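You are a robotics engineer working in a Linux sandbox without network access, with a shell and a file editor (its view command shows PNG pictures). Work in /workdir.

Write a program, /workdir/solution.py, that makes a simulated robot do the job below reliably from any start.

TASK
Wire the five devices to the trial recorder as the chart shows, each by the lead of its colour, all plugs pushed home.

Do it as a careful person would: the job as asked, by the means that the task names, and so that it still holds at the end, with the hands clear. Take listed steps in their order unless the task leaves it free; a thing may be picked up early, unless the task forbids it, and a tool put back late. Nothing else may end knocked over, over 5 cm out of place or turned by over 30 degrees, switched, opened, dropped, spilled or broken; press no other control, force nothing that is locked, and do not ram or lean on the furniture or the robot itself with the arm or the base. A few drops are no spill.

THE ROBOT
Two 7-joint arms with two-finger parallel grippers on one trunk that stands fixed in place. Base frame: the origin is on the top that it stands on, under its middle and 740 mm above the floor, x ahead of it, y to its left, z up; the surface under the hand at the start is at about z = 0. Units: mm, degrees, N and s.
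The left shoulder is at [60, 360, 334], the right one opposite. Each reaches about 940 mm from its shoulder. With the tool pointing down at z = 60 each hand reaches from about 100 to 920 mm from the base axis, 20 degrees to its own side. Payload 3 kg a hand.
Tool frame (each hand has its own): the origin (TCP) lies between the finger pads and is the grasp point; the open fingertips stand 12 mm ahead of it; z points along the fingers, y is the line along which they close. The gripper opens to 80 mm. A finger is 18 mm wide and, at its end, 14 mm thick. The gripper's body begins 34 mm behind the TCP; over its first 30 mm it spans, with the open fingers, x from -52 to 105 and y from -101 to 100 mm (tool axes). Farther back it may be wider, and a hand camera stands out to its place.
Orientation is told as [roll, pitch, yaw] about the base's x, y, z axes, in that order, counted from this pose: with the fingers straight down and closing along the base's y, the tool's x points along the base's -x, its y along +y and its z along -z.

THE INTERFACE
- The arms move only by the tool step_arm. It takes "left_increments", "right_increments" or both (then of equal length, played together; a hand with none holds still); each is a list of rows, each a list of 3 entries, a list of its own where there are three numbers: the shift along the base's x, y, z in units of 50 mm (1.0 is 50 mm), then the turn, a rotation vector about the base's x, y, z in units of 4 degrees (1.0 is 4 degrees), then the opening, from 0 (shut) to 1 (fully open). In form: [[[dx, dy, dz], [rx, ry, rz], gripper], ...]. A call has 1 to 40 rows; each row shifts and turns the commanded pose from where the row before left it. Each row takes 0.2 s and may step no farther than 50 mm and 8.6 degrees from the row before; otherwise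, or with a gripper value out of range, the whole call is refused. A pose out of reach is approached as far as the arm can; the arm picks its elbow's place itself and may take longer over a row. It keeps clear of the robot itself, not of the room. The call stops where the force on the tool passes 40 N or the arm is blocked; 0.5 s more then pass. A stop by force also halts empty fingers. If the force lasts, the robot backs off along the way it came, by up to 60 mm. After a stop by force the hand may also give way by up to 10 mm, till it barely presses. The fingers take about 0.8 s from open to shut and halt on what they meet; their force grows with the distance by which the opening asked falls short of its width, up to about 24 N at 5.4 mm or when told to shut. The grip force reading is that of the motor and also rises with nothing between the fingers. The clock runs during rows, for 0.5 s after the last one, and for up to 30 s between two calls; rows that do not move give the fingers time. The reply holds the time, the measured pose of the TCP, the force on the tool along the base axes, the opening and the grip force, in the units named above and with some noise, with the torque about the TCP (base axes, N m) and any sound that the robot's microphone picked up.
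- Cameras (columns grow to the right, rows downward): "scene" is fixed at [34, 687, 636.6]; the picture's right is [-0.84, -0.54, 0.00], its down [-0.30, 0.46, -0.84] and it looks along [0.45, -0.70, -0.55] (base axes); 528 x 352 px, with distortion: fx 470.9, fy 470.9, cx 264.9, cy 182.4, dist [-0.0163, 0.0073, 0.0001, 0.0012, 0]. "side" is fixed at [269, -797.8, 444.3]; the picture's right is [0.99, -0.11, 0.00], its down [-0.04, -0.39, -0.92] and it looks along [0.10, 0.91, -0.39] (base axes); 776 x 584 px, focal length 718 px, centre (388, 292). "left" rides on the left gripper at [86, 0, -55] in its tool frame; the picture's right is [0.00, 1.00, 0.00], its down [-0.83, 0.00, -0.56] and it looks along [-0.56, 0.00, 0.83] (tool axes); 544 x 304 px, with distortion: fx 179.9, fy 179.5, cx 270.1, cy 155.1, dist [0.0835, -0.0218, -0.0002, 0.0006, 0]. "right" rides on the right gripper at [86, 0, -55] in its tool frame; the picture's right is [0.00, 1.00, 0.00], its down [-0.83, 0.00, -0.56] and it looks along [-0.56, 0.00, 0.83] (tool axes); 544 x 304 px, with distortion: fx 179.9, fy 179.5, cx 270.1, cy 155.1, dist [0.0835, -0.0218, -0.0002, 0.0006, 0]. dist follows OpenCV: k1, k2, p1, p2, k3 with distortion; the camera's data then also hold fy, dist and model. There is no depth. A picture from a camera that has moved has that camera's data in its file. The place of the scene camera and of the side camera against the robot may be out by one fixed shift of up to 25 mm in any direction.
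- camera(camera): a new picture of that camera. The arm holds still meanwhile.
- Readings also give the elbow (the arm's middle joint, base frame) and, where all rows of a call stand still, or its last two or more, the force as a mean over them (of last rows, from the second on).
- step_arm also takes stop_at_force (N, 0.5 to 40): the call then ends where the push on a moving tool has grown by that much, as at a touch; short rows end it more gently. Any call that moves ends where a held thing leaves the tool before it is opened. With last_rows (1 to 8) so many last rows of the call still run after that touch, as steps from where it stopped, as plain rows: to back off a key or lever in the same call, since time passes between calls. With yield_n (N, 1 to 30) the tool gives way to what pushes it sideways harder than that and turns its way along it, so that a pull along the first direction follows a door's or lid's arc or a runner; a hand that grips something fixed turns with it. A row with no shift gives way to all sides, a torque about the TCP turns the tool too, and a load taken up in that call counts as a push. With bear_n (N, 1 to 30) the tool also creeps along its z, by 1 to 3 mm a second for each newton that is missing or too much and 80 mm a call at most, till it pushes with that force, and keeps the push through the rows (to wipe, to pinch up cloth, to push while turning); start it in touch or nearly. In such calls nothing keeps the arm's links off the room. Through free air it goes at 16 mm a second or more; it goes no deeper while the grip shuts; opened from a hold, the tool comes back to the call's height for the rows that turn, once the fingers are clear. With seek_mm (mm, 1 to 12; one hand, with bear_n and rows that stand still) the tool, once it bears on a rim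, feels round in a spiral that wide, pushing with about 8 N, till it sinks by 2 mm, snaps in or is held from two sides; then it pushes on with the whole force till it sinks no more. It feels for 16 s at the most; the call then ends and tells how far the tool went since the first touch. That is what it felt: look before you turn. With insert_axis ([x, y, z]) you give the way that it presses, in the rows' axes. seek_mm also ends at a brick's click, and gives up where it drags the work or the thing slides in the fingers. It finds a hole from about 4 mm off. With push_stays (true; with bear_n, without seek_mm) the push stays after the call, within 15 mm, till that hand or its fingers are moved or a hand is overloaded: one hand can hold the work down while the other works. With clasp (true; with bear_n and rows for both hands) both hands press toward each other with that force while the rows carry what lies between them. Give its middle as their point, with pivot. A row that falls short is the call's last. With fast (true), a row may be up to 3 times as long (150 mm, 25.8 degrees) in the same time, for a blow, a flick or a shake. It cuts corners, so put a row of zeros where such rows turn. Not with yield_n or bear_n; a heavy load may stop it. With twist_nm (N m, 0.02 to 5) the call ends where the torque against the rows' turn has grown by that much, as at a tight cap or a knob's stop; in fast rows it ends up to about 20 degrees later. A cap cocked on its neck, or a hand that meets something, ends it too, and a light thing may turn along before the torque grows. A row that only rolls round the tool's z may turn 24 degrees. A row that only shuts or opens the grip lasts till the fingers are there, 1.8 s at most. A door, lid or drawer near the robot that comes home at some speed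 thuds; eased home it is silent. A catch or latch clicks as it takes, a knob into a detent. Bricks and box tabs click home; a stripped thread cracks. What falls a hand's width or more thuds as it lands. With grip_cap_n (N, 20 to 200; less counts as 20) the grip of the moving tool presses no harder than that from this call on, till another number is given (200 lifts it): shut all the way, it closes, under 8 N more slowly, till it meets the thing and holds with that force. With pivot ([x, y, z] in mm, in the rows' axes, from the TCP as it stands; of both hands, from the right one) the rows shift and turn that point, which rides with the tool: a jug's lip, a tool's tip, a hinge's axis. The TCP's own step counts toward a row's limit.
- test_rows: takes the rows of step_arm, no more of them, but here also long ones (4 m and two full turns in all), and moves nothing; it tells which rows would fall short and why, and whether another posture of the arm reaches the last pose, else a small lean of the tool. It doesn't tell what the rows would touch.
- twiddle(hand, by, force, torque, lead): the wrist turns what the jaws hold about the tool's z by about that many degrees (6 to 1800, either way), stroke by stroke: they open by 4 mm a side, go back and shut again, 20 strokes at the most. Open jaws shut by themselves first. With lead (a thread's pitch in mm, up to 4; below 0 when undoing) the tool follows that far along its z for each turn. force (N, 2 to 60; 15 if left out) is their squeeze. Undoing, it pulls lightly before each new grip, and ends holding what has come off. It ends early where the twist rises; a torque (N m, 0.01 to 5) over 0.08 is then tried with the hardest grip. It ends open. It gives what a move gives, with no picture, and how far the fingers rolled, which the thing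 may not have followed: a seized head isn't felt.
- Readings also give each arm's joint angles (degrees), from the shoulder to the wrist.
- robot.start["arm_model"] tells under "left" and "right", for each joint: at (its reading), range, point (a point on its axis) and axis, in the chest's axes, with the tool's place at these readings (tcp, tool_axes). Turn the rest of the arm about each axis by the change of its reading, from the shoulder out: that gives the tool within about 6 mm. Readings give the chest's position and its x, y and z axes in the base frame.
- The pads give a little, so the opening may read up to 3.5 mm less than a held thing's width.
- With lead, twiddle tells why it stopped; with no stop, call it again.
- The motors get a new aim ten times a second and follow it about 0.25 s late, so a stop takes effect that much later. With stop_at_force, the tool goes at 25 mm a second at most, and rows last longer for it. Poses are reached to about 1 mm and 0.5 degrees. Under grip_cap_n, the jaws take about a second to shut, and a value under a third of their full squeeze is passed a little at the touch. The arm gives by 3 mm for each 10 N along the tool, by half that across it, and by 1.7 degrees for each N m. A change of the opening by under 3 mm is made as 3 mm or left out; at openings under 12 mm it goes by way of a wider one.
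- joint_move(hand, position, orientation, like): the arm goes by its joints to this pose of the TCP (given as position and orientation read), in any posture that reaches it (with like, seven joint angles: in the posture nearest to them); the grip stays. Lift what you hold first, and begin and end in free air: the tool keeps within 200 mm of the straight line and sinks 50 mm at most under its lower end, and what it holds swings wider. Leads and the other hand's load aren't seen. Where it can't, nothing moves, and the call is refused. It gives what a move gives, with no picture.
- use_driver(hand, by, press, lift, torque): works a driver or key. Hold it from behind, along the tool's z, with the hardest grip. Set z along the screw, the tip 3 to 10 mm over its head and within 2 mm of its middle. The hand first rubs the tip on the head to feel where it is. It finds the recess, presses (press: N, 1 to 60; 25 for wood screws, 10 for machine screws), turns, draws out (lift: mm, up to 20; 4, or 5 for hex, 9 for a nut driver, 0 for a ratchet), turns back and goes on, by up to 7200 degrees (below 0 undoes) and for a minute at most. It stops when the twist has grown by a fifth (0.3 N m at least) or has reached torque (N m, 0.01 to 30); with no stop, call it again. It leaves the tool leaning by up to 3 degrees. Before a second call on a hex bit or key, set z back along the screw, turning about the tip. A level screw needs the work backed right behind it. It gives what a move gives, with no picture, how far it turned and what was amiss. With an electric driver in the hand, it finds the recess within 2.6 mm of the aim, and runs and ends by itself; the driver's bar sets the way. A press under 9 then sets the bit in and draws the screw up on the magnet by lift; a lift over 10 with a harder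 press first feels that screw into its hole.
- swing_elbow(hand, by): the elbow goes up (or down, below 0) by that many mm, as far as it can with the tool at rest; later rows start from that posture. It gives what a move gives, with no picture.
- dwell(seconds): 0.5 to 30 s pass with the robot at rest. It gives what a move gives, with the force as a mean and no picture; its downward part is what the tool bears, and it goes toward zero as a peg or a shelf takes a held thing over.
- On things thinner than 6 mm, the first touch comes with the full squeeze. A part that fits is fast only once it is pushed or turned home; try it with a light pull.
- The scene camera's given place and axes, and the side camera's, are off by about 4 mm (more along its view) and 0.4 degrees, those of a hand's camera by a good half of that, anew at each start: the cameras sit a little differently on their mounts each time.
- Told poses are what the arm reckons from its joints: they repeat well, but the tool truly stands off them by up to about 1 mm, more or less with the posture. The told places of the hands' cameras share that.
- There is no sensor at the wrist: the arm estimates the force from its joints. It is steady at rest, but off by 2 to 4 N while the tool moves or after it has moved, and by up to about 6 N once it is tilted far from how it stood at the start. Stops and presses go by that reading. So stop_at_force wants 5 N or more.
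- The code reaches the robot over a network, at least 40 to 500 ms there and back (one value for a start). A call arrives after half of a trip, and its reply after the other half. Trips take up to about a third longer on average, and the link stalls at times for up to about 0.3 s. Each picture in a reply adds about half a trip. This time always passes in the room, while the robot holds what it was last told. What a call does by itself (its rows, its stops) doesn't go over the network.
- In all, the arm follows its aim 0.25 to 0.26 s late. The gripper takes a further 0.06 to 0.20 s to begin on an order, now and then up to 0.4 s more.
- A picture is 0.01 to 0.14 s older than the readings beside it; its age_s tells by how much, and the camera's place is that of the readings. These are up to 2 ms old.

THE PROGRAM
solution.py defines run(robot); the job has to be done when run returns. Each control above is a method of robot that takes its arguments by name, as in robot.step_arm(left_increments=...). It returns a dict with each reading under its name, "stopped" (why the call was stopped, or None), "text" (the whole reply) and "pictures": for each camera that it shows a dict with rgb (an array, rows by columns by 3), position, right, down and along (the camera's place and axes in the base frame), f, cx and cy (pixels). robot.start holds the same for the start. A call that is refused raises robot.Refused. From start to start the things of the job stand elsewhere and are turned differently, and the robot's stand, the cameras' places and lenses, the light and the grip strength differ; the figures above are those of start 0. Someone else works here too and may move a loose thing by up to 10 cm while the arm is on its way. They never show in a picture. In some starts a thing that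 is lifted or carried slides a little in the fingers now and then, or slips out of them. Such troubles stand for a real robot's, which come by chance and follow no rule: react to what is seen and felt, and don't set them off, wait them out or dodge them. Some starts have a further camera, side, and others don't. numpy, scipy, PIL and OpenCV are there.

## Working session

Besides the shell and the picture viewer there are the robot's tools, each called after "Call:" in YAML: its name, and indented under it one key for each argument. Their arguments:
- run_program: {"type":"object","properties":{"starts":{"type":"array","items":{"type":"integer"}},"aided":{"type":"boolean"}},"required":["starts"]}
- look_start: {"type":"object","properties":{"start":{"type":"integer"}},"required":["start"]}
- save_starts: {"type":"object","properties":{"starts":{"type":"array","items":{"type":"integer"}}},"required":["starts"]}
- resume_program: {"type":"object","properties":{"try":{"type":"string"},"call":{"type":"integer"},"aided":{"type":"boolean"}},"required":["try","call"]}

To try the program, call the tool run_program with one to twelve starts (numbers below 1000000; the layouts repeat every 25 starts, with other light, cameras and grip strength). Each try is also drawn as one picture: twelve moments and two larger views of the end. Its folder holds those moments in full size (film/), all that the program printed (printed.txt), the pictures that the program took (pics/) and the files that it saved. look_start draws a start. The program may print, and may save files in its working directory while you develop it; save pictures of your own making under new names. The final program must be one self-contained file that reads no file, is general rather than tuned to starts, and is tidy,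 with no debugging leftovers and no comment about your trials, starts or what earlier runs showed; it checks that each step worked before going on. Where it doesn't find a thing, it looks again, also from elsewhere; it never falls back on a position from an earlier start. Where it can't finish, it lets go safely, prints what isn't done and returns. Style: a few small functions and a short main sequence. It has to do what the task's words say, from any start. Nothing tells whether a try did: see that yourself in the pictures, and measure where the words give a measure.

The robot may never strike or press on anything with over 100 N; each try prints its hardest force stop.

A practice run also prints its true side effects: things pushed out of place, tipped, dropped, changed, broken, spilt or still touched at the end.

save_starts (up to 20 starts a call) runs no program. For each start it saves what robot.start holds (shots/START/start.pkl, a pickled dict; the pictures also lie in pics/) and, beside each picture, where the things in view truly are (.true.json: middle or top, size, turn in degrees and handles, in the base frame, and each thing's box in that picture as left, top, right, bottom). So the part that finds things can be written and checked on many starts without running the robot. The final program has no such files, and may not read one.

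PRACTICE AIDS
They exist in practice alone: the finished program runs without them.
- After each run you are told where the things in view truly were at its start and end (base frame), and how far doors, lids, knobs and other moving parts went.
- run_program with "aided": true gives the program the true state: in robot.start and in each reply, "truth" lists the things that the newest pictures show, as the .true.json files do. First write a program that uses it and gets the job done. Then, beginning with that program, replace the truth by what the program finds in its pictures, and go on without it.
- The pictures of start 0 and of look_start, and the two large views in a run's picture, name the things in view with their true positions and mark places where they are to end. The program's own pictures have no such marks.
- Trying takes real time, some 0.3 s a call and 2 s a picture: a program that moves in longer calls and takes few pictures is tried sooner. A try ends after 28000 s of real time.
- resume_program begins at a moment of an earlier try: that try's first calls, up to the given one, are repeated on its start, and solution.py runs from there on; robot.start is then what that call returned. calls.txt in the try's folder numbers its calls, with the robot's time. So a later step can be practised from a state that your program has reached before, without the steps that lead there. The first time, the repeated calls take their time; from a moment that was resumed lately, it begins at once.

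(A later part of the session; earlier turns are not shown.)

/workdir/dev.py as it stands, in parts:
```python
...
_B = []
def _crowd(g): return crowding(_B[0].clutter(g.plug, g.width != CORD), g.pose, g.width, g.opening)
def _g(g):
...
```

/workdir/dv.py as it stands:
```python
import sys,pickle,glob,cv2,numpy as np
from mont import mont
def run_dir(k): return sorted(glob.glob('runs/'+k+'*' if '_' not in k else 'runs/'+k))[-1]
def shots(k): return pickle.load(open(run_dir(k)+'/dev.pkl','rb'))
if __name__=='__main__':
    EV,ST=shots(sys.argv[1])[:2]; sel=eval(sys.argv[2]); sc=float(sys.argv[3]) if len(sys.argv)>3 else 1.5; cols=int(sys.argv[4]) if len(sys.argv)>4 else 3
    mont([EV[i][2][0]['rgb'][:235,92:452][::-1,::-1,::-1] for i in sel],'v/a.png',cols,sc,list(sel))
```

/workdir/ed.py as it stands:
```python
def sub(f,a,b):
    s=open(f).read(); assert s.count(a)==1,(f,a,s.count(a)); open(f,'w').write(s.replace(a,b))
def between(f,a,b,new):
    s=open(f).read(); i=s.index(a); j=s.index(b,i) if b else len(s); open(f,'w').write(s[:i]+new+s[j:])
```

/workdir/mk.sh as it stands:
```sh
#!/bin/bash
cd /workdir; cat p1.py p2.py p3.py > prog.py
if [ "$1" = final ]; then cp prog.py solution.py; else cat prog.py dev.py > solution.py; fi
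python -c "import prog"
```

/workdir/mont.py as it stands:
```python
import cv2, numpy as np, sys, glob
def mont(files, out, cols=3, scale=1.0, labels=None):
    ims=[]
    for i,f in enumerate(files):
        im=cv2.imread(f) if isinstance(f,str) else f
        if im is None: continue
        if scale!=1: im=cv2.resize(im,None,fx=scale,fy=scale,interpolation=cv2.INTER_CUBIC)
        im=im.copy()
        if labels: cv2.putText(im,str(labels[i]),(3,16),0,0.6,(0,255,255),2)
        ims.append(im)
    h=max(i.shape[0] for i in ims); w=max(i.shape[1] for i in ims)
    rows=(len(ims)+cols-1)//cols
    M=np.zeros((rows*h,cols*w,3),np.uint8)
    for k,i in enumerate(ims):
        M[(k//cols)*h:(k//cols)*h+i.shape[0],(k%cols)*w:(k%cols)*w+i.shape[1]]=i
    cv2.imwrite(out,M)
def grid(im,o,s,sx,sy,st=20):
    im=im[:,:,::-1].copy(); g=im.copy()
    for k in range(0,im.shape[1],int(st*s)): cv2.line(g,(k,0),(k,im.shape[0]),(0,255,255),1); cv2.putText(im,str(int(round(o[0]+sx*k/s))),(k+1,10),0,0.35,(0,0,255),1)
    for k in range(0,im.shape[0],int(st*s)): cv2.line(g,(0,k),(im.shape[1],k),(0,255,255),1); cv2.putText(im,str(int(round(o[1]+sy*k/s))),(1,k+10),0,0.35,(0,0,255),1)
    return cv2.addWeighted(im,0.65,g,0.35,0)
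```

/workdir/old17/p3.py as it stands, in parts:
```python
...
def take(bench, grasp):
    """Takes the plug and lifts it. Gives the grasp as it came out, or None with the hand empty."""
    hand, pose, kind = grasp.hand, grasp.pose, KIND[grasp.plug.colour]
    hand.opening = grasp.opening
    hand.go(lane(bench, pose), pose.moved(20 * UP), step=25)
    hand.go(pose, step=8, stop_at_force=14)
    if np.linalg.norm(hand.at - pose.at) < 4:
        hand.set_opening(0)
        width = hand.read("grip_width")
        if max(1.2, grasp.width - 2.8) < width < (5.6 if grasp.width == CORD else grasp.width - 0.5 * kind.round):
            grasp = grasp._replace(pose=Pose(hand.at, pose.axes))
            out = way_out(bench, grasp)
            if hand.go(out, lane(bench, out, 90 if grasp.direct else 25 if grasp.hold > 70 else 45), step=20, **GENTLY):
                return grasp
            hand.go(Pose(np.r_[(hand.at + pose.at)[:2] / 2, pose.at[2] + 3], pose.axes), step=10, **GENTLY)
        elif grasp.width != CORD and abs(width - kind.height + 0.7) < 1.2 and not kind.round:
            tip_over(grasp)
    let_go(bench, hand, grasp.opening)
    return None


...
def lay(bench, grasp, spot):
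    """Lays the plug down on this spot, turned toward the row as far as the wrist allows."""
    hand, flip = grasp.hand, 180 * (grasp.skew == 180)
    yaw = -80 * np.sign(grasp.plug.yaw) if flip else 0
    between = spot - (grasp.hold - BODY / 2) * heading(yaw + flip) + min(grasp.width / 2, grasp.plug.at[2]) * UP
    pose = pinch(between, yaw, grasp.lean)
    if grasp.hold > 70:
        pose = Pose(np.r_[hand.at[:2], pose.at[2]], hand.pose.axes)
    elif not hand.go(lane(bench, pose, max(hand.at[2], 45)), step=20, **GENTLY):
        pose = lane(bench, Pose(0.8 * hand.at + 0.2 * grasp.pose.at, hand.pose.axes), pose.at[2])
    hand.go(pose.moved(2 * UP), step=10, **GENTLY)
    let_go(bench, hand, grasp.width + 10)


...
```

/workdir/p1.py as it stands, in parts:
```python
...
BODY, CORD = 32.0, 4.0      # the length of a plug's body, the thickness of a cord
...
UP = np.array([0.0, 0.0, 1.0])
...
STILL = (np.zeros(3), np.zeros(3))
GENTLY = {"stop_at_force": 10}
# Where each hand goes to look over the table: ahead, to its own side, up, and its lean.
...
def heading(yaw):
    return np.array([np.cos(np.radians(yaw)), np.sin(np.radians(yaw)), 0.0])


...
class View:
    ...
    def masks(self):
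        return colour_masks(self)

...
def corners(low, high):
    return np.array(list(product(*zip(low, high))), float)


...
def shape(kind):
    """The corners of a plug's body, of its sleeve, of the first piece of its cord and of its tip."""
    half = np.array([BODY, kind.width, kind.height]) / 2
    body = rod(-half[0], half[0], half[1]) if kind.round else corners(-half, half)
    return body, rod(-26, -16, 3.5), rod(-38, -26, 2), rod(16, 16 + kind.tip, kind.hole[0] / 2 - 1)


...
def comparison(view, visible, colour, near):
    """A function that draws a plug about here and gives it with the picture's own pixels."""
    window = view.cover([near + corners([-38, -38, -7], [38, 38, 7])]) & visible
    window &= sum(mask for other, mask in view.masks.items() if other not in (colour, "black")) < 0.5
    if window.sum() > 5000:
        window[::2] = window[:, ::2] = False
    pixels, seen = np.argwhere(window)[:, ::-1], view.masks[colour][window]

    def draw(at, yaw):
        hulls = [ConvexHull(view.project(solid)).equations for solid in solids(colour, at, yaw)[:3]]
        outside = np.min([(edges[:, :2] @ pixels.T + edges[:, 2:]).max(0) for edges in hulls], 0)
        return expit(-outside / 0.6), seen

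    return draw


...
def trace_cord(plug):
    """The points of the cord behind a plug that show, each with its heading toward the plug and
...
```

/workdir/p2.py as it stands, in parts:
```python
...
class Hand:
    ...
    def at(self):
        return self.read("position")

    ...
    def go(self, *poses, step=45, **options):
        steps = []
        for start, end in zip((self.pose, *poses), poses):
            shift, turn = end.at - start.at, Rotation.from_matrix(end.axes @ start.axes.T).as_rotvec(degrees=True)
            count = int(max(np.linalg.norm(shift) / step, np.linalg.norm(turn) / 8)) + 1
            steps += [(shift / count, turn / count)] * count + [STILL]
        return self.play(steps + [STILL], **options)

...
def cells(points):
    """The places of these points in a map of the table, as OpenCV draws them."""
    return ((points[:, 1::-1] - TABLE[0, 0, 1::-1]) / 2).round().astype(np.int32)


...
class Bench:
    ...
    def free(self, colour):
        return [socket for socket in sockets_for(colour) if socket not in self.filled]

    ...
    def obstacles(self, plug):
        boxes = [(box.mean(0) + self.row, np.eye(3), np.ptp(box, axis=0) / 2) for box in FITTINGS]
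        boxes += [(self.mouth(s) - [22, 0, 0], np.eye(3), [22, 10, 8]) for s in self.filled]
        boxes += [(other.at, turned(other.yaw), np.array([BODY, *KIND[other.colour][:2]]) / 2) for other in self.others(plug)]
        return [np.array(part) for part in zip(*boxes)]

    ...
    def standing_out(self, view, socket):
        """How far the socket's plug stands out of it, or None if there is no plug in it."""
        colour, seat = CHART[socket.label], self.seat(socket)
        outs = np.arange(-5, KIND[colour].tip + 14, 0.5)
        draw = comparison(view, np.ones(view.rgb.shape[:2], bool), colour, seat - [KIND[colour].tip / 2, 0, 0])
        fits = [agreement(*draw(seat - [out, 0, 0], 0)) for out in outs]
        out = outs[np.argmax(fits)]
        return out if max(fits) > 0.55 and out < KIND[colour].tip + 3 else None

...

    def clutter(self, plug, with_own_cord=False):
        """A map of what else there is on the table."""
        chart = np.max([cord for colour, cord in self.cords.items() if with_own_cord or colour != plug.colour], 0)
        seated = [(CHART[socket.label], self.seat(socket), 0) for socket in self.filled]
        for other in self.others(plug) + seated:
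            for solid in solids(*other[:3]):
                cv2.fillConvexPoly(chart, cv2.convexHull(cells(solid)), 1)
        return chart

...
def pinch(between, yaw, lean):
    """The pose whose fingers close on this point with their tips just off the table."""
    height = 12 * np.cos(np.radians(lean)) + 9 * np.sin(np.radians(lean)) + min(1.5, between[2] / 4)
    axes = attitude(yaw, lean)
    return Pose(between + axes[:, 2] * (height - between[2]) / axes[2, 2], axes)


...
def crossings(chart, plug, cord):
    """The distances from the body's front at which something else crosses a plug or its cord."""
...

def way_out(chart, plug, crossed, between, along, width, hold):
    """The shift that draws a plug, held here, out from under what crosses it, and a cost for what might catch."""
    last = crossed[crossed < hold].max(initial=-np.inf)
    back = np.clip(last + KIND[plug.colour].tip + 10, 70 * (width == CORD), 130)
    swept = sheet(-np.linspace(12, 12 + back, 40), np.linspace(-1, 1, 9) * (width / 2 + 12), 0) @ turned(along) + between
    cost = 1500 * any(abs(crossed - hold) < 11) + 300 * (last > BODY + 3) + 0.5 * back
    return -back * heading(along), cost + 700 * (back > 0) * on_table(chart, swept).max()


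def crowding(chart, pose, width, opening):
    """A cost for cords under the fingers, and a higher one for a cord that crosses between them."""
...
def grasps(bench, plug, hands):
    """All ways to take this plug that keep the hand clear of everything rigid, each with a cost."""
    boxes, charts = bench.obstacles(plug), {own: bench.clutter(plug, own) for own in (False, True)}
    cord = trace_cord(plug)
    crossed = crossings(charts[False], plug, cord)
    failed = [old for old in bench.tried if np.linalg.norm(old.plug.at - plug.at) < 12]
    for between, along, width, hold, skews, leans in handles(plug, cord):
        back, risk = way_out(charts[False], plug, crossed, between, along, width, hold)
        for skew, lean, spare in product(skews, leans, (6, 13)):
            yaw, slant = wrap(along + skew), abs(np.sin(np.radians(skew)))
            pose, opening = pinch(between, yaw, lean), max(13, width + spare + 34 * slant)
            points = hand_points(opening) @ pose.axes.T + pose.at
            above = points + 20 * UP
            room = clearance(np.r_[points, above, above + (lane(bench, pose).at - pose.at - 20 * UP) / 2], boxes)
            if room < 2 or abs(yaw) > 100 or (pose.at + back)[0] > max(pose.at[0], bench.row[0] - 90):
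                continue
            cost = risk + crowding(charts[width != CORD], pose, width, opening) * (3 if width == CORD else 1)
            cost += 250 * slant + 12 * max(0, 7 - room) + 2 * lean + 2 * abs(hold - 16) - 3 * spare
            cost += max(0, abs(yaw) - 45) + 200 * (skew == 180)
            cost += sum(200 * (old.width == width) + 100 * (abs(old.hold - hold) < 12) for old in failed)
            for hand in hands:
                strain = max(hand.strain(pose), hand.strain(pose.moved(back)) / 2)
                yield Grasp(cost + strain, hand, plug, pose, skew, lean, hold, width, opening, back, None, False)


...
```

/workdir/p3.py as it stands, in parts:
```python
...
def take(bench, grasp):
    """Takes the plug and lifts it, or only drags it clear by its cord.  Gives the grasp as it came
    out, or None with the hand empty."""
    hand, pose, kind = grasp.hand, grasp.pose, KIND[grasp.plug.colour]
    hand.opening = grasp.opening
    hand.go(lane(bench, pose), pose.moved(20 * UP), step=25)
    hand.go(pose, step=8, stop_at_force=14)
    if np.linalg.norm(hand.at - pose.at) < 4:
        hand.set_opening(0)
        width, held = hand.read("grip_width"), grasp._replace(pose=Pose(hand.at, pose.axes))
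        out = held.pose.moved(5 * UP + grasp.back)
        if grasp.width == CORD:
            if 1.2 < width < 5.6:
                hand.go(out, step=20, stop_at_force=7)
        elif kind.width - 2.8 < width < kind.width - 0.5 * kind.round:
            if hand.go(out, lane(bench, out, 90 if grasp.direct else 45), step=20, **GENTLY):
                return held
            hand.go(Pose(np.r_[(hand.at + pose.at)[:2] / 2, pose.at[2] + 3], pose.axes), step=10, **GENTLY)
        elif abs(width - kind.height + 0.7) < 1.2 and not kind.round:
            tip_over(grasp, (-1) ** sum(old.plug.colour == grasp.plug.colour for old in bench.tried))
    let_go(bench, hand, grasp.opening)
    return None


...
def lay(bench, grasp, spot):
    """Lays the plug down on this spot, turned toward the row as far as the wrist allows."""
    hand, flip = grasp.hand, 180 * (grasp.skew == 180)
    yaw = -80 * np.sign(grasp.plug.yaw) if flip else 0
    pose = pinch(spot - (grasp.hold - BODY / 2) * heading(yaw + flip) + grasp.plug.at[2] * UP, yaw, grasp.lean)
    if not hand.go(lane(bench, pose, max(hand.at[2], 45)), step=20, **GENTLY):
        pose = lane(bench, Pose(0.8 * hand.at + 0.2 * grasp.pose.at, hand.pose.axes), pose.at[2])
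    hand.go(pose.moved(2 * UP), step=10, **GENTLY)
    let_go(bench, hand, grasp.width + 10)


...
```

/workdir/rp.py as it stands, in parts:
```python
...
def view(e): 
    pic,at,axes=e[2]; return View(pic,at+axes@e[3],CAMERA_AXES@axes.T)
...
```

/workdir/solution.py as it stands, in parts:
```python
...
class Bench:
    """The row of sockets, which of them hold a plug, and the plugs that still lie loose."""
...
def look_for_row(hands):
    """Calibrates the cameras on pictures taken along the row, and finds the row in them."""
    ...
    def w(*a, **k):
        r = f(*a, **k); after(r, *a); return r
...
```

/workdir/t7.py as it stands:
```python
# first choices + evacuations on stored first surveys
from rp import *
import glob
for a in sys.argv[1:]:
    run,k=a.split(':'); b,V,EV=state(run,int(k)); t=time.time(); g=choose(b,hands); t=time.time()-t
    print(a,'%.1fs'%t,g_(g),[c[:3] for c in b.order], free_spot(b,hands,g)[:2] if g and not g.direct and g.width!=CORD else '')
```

View /workdir/v/a.png

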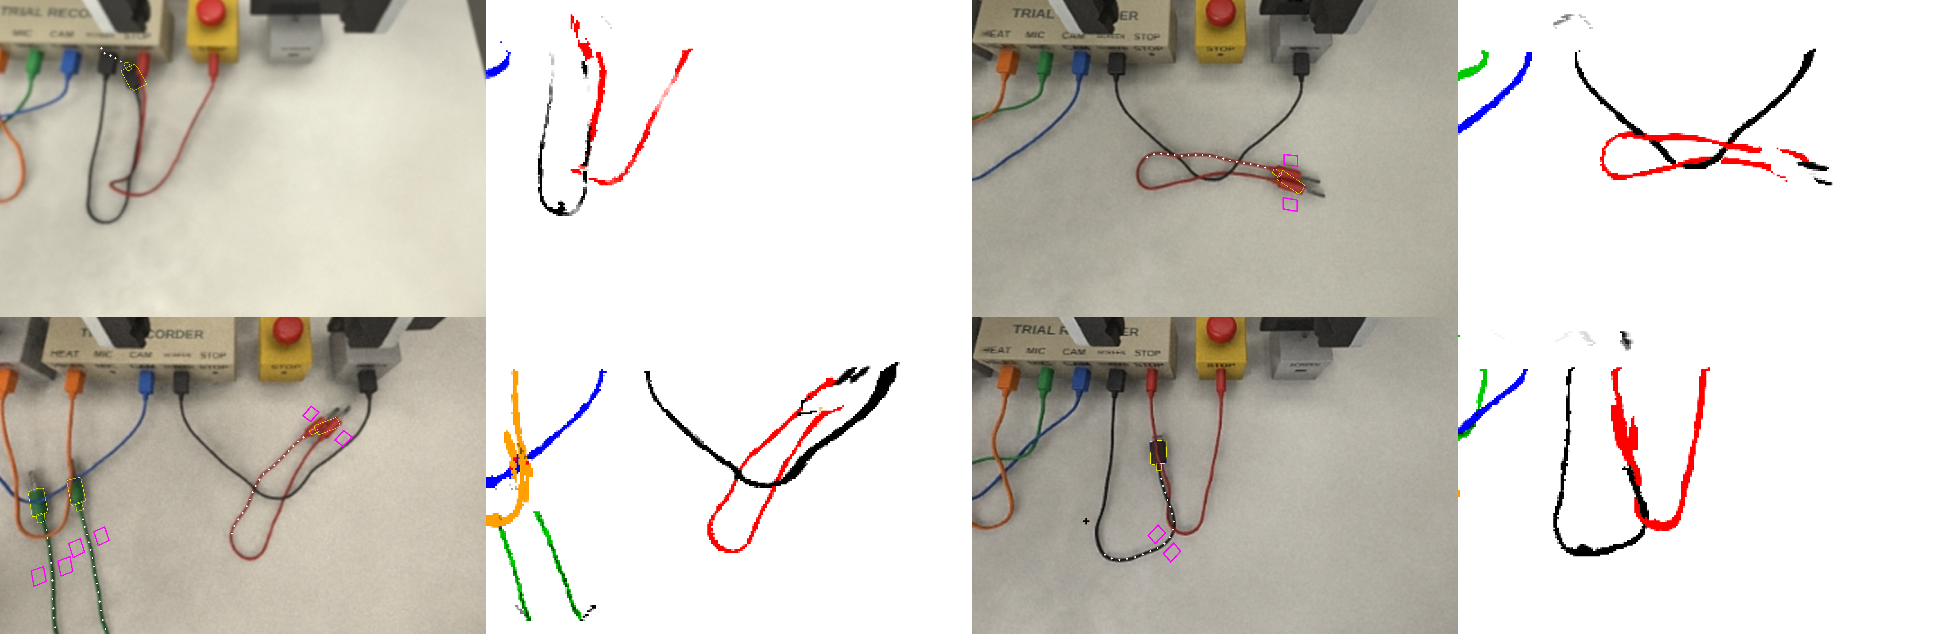

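```bash
cd /workdir && python - <<'EOF'
from ed import *
sub('p1.py',"near + corners([-38, -38, -7], [38, 38, 7])]) & visible","near + corners([-38, -38, -7], [38, 38, 7])])")
sub('p1.py',"view.masks[colour][window]","(view.masks[colour] * visible)[window]")
sub('p2.py',"comparison(view, np.ones(view.rgb.shape[:2], bool), colour","comparison(view, True, colour")
between('p2.py','    def clutter(','        seated = [','''    def clutter(self, plug):
        """A map of what there is on the table besides this plug and the cord that is seen to lead to it."""
        traced = np.array([plug.at] + [at for at, _, _ in trace_cord(plug)])
        own = cv2.polylines(self.cords[plug.colour].copy(), [cells(traced)], False, 0, 10)
        chart = np.max([own] + [cord for colour, cord in self.cords.items() if colour != plug.colour], 0)
''')
sub('p2.py','''    boxes, charts = bench.obstacles(plug), {own: bench.clutter(plug, own) for own in (False, True)}
    cord = trace_cord(plug)
    crossed = crossings(charts[False], plug, cord)
''','''    boxes, chart, cord = bench.obstacles(plug), bench.clutter(plug), trace_cord(plug)
    crossed = crossings(chart, plug, cord)
    maybe_two = sum(other.colour == plug.colour for other in bench.loose) < len(bench.free(plug.colour))
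''')
sub('p2.py','way_out(charts[False], plug','way_out(chart, plug')
sub('p2.py','crowding(charts[width != CORD], pose, width, opening) * (3 if width == CORD else 1)','crowding(chart, pose, width, opening) * (2 if width == CORD else 1)')
sub('p2.py','+ 200 * (skew == 180)','+ 200 * (skew == 180) + 400 * (maybe_two and width != CORD)')
sub('p2.py','70 * (width == CORD), 130)','70 * (hold > SHORT_HOLD), 130)')
sub('p1.py','GENTLY = {','SHORT_HOLD = 70        # held by its cord this near, a plug can still be carried\nGENTLY = {')
sub('p3.py','''        if grasp.width == CORD:
            if 1.2 < width < 5.6:
                hand.go(out, step=20, stop_at_force=7)
        elif kind.width - 2.8 < width < kind.width - 0.5 * kind.round:
''','''        holds = max(1.2, grasp.width - 2.8) < width < (5.6 if grasp.width == CORD else kind.width - 0.5 * kind.round)
        if holds and grasp.hold > SHORT_HOLD:
            hand.go(out, step=20, stop_at_force=7)
        elif holds:
''')
sub('p3.py','elif abs(width - kind.height + 0.7) < 1.2 and not kind.round:','elif grasp.width != CORD and abs(width - kind.height + 0.7) < 1.2 and not kind.round:')
sub('p3.py','''    pose = pinch(spot - (grasp.hold - BODY / 2) * heading(yaw + flip) + grasp.plug.at[2] * UP, yaw, grasp.lean)
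''','''    between = spot - (grasp.hold - BODY / 2) * heading(yaw + flip) + min(grasp.width / 2, grasp.plug.at[2]) * UP
    pose = pinch(between, yaw, grasp.lean)
''')
sub('dev.py','clutter(g.plug, g.width != CORD)','clutter(g.plug)')
EOF
./mk.sh; python t7.py 017_start{0,1,2,4,5,6,7,10,11,12,13,14}:8 013_start{3,8,9}:8 017_start2:{32,38,56,68} 017_start11:{29,38} 017_start14:{36,42} 017_start6:63 017_start4:{37,57,125}; grep -n "" runs/017_start13/calls.txt | grep -i "camera" | sed -n '38,44p'; head -5 runs/017_start13/calls.txt
```

```text
017_start0:8 3.4s right black (452,-191) yaw-27 skew0 lean16 hold26 op34 cost531 -> ~aside back0 ['red', 'bla', 'gre', 'blu', 'ora'] [ 398. -148.]
017_start1:8 3.3s right blue (329,271) yaw36 skew0 lean10 hold16 op30 cost511 -> ~aside back0 ['gre', 'bla', 'ora', 'blu', 'red'] [430. 268.]
017_start2:8 3.2s right orange (387,-47) yaw17 skew0 lean10 hold16 op30 cost496 -> ~aside back0 ['blu', 'gre', 'ora', 'bla', 'red'] [326. -52.]
017_start4:8 3.4s right red (444,-322) yaw-33 skew0 lean16 hold26 op28 cost561 -> ~aside back0 ['bla', 'gre', 'ora', 'blu', 'red'] [ 418. -396.]
017_start5:8 3.7s right black (427,-201) yaw-19 skew0 lean10 hold16 op34 cost510 -> ~aside back0 ['red', 'bla', 'blu', 'gre', 'ora'] [ 422. -232.]
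017_start6:8 3.3s left orange (430,10) yaw-25 skew0 lean10 hold16 op30 cost498 -> ~aside back0 ['blu', 'gre', 'ora', 'bla', 'red'] [442.  88.]
017_start7:8 3.7s left green (384,113) yaw14 skew0 lean10 hold16 op28 cost3719 -> recMIC back0 ['gre', 'bla', 'blu', 'ora', 'red'] 
017_start10:8 3.0s left green (417,146) yaw-8 skew0 lean10 hold16 op28 cost3652 -> recMIC back0 ['gre', 'bla', 'blu', 'ora', 'red'] 
017_start11:8 3.2s right red (435,-249) yaw-29 skew0 lean10 hold16 op28 cost505 -> ~aside back0 ['bla', 'gre', 'ora', 'blu', 'red'] [ 422. -296.]
017_start12:8 3.6s left blue (434,279) yaw34 skew0 lean10 hold21 op30 cost496 -> ~aside back0 ['gre', 'blu', 'ora', 'bla', 'red'] [354. 316.]
017_start13:8 3.6s left blue (369,140) yaw33 skew0 lean10 hold16 op30 cost493 -> ~aside back0 ['gre', 'ora', 'blu', 'red', 'bla'] [430. 120.]
017_start14:8 3.6s left blue (402,338) yaw32 skew0 lean10 hold16 op30 cost483 -> ~aside back0 ['gre', 'ora', 'blu', 'red', 'bla'] [366. 340.]
013_start3:8 3.4s right blue (323,198) yaw17 skew0 lean10 hold11 op30 cost535 -> ~aside back0 ['gre', 'ora', 'bla', 'blu', 'red'] [430. 220.]
013_start8:8 3.6s left red (325,-265) yaw37 skew0 lean10 hold16 op28 cost513 -> ~aside back0 ['bla', 'gre', 'ora', 'blu', 'red'] [ 298. -256.]
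013_start9:8 3.7s right red (450,-308) yaw-36 skew0 lean6 hold64 op17 cost577 -> ~aside back0 ['bla', 'gre', 'ora', 'blu', 'red'] 
017_start2:32 0.6s left blue (340,186) yaw2 skew0 lean10 hold11 op23 cost3594 -> ~devCAM back0 ['blu'] [378. 188.]
017_start2:38 0.6s right blue (328,215) yaw9 skew0 lean10 hold11 op23 cost3735 -> ~devCAM back0 ['blu'] [370. 200.]
017_start2:56 0.6s right blue (328,210) yaw2 skew0 lean6 hold54 op17 cost3605 -> ~devCAM back44 ['blu'] 
017_start2:68 0.6s right blue (328,210) yaw3 skew0 lean6 hold54 op17 cost3605 -> ~devCAM back41 ['blu'] 
017_start11:29 0.9s right black (361,-58) yaw-2 skew0 lean6 hold94 op17 cost2484 -> ~devSCREEN back76 ['bla', 'blu'] 
017_start11:38 0.3s right black (484,-20) yaw16 skew-25 lean6 hold194 op31 cost2817 -> ~devSCREEN back130 ['bla'] 
017_start14:36 0.5s left black (406,-103) yaw-21 skew0 lean6 hold164 op17 cost4256 -> ~devSCREEN back76 ['bla'] 
017_start14:42 0.4s left black (394,-104) yaw6 skew0 lean6 hold144 op17 cost2617 -> ~devSCREEN back130 ['bla'] 
017_start6:63 0.3s right red (332,-292) yaw-124 skew25 lean6 hold54 op31 cost4705 -> ~recSTOP back68 ['red'] 
017_start4:37 0.9s left green (345,36) yaw21 skew0 lean6 hold84 op17 cost4162 -> ~recMIC back74 ['gre', 'red'] 
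017_start4:57 0.9s left green (335,32) yaw13 skew0 lean6 hold74 op17 cost4066 -> ~recMIC back71 ['gre', 'red'] 
017_start4:125 0.7s left red (365,-272) yaw-28 skew0 lean6 hold84 op17 cost3801 -> ~devSTOP back70 ['red'] 
239:239 554.4 s camera
242:242 561.9 s camera
264:264 631.0 s camera
265:265 631.2 s camera
268:268 638.5 s camera
280:280 668.8 s camera
281:281 669.1 s camera
1 1.6 s step_arm
2 4.1 s step_arm
3 4.3 s camera
4 6.3 s step_arm
5 6.5 s camera
```

```bash
cd /workdir && cat > res.py <<'EOF'


# ---- resume hooks
_cs = Bench.check_sockets
def _c(self, views):
    _cs(self, views)
    if not _ST: self.home = {s: None for s in self.filled}; _cs(self, views)
Bench.check_sockets = _c
_ch = choose
def choose(b, h):
    return _ch(b, h) if len(_ST) <= CYC else None
EOF
cat > mkres.sh <<'EOF'
#!/bin/bash
cd /workdir; ./mk.sh; cat res.py >> solution.py; echo "CYC = $1" >> solution.py; [ -n "$2" ] && cat $2 >> solution.py; true
EOF
chmod +x mkres.sh; cat > x.py <<'EOF'
_lo = lead_orders
def lead_orders(b):
    return {c: (v[0] - 5000 * (c == "orange"), v[1]) for c, v in _lo(b).items()}
_wo = best_grasp
def best_grasp(b, ways, s):
    return _wo(b, [w for w in ways if w.width != CORD] or ways, s)
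in_the_way = lambda *a: False
EOF
./mkres.sh 3 x.py; sed -n '/pic39/,/pic45/p' runs/017_start13/dev.txt | cut -c1-150; sed -n 262,292p runs/017_start13/calls.txt | tr '\n' ';'
```

```text
SURVEY pic39 t631 home 6 filled 6 ora(480,-204,-78) ora(427,-219,-63) red(395,-329,14) red(410,-371,14)
  out dCAM:0.0 dMIC:0.5 dSCR:0.5 rCAM:1.0 rMIC:0.0 rSCR:-0.5
 plan right orange (426.9,-219.4) yaw-63 fit0.81 skew28 lean10 hold16 op46 c114 cost3753 -> recHEAT
 aim pic41 right orange (433.0,-224.2) yaw-56 fit0.95 skew12 lean27 hold21 op37 c6 cost116 -> recHEAT
   grip (426.5,-216.9,16.3) w 13.4 F (-1.2,0.4,1.7)
 * TIP
 take None 36.4
 * unfold280
SURVEY pic42 t669 home 6 filled 6 ora(480,-204,-78) ora(410,-231,-73) red(394,-329,14) red(410,-371,14)
  out dCAM:0.0 dMIC:0.5 dSCR:0.5 rCAM:1.5 rMIC:0.0 rSCR:-3.0
 plan right orange (410.2,-231.5) yaw-73 fit0.83 skew28 lean16 hold16 op46 c0 cost3873 -> recHEAT
 aim pic44 right orange (414.6,-235.3) yaw-68 fit0.94 skew28 lean10 hold16 op46 c0 cost124 -> recHEAT
   grip (413.4,-235.0,14.7) w 13.7 F (-0.5,1.2,2.0)
 * TIP
 take None 45.6
 * unfold280
SURVEY pic45 t704 home 6 filled 6 ora(481,-203,-75) ora(392,-241,-68) red(395,-329,14) red(411,-371,14)
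262 628.5 s step_arm;263 630.8 s step_arm;264 631.0 s camera;265 631.2 s camera;266 635.5 s step_arm;267 638.3 s step_arm;268 638.5 s camera;269 643.2 s step_arm;270 645.0 s step_arm;271 646.5 s step_arm;272 648.0 s step_arm;273 651.3 s step_arm;274 652.5 s step_arm;275 657.6 s step_arm;276 660.4 s step_arm;277 665.3 s joint_move;278 666.4 s step_arm;279 668.7 s step_arm;280 668.8 s camera;281 669.1 s camera;282 673.2 s step_arm;283 677.9 s step_arm;284 678.1 s camera;285 680.6 s step_arm;286 682.5 s step_arm;287 684.2 s step_arm;288 685.7 s step_arm;289 688.9 s step_arm;290 690.4 s step_arm;291 695.6 s step_arm;292 698.1 s step_arm;
```

Call:
resume_program:
  try: "017_start13"
  call: 279

```text
start 13: the program ran to its end; ended at 740 s after 54 calls; force stops 0; side effects: none; picture: runs/018_start13/film.png
truly, at the start (base frame, mm): green lead middle [335.0, -44.0, 3.0]; green plug middle [455.0, 15.0, 8.0], turned -74.0 degrees; green plug middle [468.0, -31.0, 8.0], turned -74.0 degrees; blue lead middle [257.0, 95.0, 3.0]; blue plug middle [347.0, 183.0, 7.0], turned -57.0 degrees; blue plug middle [373.0, 143.0, 7.0], turned -57.0 degrees; orange lead middle [363.0, -199.0, 7.0]; orange plug middle [459.0, -122.0, 7.0], turned -63.0 degrees; orange plug middle [481.0, -165.0, 7.0], turned -63.0 degrees; red lead middle [266.0, -382.0, 3.0]; red plug middle [388.0, -328.0, 8.0], turned -76.0 degrees; red plug middle [400.0, -375.0, 8.0], turned -76.0 degrees; black lead middle [262.0, -195.0, 2.0]; black plug middle [382.0, -169.0, 6.0], turned -89.0 degrees; black plug middle [383.0, -217.0, 6.0], turned -89.0 degrees; wiring chart middle [740.0, -109.0, 173.0], turned -90.0 degrees
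truly, at the end (base frame, mm): green lead middle [405.0, 101.0, 17.0]; green plug middle [503.0, 255.0, 35.0], turned -90.0 degrees; green plug middle [503.0, -52.0, 35.0], turned -90.0 degrees; blue lead middle [395.0, 40.0, 21.0]; blue plug middle [495.0, 170.0, 35.0], turned -90.0 degrees; blue plug middle [494.0, -99.0, 36.0], turned -93.0 degrees; orange lead middle [425.0, -120.0, 34.0]; orange plug middle [410.0, -233.0, 14.0], turned 101.0 degrees; orange plug middle [480.0, -206.0, 7.0], turned -170.0 degrees; red lead middle [287.0, -384.0, 3.0]; red plug middle [406.0, -325.0, 8.0], turned -75.0 degrees; red plug middle [421.0, -367.0, 8.0], turned -75.0 degrees; black lead middle [394.0, -280.0, 17.0]; black plug middle [493.0, -148.0, 35.0], turned -89.0 degrees; black plug middle [493.0, -410.0, 34.0], turned -91.0 degrees; wiring chart middle [740.0, -109.0, 173.0], turned -90.0 degrees
Not done: the sockets were not found, so nothing is wired.
cycles 0 calls 30 real 84
```

```bash
cd /workdir && cat > mkres.sh <<'EOF'
#!/bin/bash
# mkres.sh RUN CYCLES [extra.py]
cd /workdir; ./mk.sh; cat res.py >> solution.py; echo "CYC = $2" >> solution.py
python - $1 >> solution.py <<'PY'
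import sys; from dv import shots
EV,ST=shots(sys.argv[1])[:2]; C={e[1]:e[3].tolist() for e in EV}
print("def look_for_row(hands):\n    for h in hands: h.camera = np.array(%r[h.side])\n    return np.array(%r)"%(C,ST[0][1].tolist()))
PY
[ -n "$3" ] && cat $3 >> solution.py; true
EOF
./mkres.sh 017_start13 3 x.py
```

```text
(no output)
```

Call:
resume_program:
  try: "017_start13"
  call: 279

```text
start 13: the program ran to its end; ended at 765 s after 45 calls; force stops 0; side effects: none; picture: runs/019_start13/film.png
truly, at the start (base frame, mm): green lead middle [335.0, -44.0, 3.0]; green plug middle [455.0, 15.0, 8.0], turned -74.0 degrees; green plug middle [468.0, -31.0, 8.0], turned -74.0 degrees; blue lead middle [257.0, 95.0, 3.0]; blue plug middle [347.0, 183.0, 7.0], turned -57.0 degrees; blue plug middle [373.0, 143.0, 7.0], turned -57.0 degrees; orange lead middle [363.0, -199.0, 7.0]; orange plug middle [459.0, -122.0, 7.0], turned -63.0 degrees; orange plug middle [481.0, -165.0, 7.0], turned -63.0 degrees; red lead middle [266.0, -382.0, 3.0]; red plug middle [388.0, -328.0, 8.0], turned -76.0 degrees; red plug middle [400.0, -375.0, 8.0], turned -76.0 degrees; black lead middle [262.0, -195.0, 2.0]; black plug middle [382.0, -169.0, 6.0], turned -89.0 degrees; black plug middle [383.0, -217.0, 6.0], turned -89.0 degrees; wiring chart middle [740.0, -109.0, 173.0], turned -90.0 degrees
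truly, at the end (base frame, mm): green lead middle [405.0, 101.0, 17.0]; green plug middle [503.0, 255.0, 35.0], turned -90.0 degrees; green plug middle [503.0, -52.0, 35.0], turned -90.0 degrees; blue lead middle [395.0, 40.0, 21.0]; blue plug middle [495.0, 170.0, 35.0], turned -90.0 degrees; blue plug middle [494.0, -99.0, 36.0], turned -93.0 degrees; orange lead middle [412.0, -132.0, 26.0]; orange plug middle [406.0, -242.0, 10.0], turned 47.0 degrees; orange plug middle [481.0, -205.0, 7.0], turned -167.0 degrees; red lead middle [287.0, -384.0, 3.0]; red plug middle [406.0, -325.0, 8.0], turned -75.0 degrees; red plug middle [421.0, -367.0, 8.0], turned -75.0 degrees; black lead middle [394.0, -280.0, 17.0]; black plug middle [493.0, -148.0, 35.0], turned -89.0 degrees; black plug middle [493.0, -410.0, 34.0], turned -91.0 degrees; wiring chart middle [740.0, -109.0, 173.0], turned -90.0 degrees
Not done: the orange plug is not home in the device's HEAT socket.
Not done: the orange plug is not home in the recorder's HEAT socket.
Not done: the red plug is not home in the recorder's STOP socket.
Not done: the red plug is not home in the device's STOP socket.
cycles 4 calls 33 real 128
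```

```bash
cd /workdir && cut -c1-150 runs/019_start13/dev.txt; python dv.py 019_start13 '[1,2,5,8]' 1.3 4
```

```text
   .t670 (410.3,189.8,280.6) F (0.7,0.8,0.6) w 79.8  
   .t671 (409.4,-190.1,279.9) F (-0.8,1.3,0.4) w 80.1  
SURVEY pic0 t670 home 6 filled 6 ora(480,-204,-78) ora(410,-232,-74) red(395,-329,14) red(411,-371,14)
  out dCAM:0.0 dCAM:0.0 dMIC:1.0 dMIC:1.0 dSCR:0.5 dSCR:0.5 rCAM:1.0 rCAM:1.0 rMIC:0.5 rMIC:0.5 rSCR:-0.5 rSCR:-0.5
 plan right orange (410.1,-231.7) yaw-74 fit0.83 skew28 lean16 hold16 op46 c0 cost-1226 -> recHEAT
 aim pic2 right orange (414.5,-235.5) yaw-67 fit0.94 skew28 lean10 hold16 op46 c0 cost124 -> recHEAT
   grip (413.5,-234.8,15.3) w 13.7 F (-0.4,-0.2,1.1)
 * TIP-1
 take None 45.6
SURVEY pic3 t712 home 6 filled 6 ora(406,-241,-41) ora(481,-204,-75) red(395,-329,14) red(411,-371,14)
  out dCAM:0.0 dMIC:0.0 dSCR:0.0 rCAM:0.5 rMIC:-0.5 rSCR:-1.0
 plan right orange (405.8,-240.6) yaw-41 fit0.93 skew0 lean10 hold16 op30 c0 cost-952 -> recHEAT
 aim pic5 right orange (406.7,-241.0) yaw-43 fit0.93 skew0 lean10 hold16 op30 c0 cost306 -> recHEAT
   grip (405.5,-240.3,15.5) w 19.6 F (-0.4,0.2,-0.1)
 take None 29.7
SURVEY pic6 t738 home 6 filled 6 ora(405,-241,-44) ora(481,-203,-75) red(395,-329,14) red(411,-371,14)
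  out dCAM:0.0 dMIC:0.5 dSCR:-0.5 rCAM:0.5 rMIC:-0.5 rSCR:-1.0
 plan right orange (405.3,-241.3) yaw-44 fit0.93 skew0 lean10 hold16 op30 c0 cost-552 -> recHEAT
 aim pic8 right orange (406.5,-241.8) yaw-45 fit0.94 skew0 lean10 hold16 op30 c0 cost606 -> recHEAT
   grip (405.5,-240.9,14.8) w 19.3 F (-2.1,-0.2,1.8)
 take None 30.2
SURVEY pic9 t765 home 6 filled 6 ora(405,-242,-44) ora(481,-203,-75) red(395,-329,14) red(411,-371,14)
  out dCAM:-0.5 dMIC:0.5 dSCR:-0.5 rCAM:0.5 rMIC:-0.5 rSCR:-0.5
```

View /workdir/v/a.png

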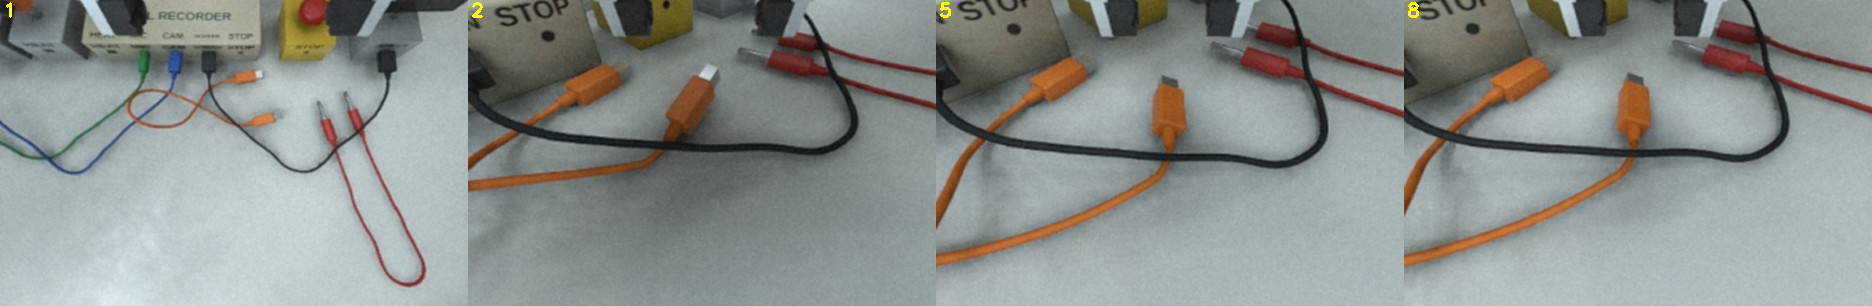

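```bash
cd /workdir && ./mk.sh
```

```text
(no output)
```

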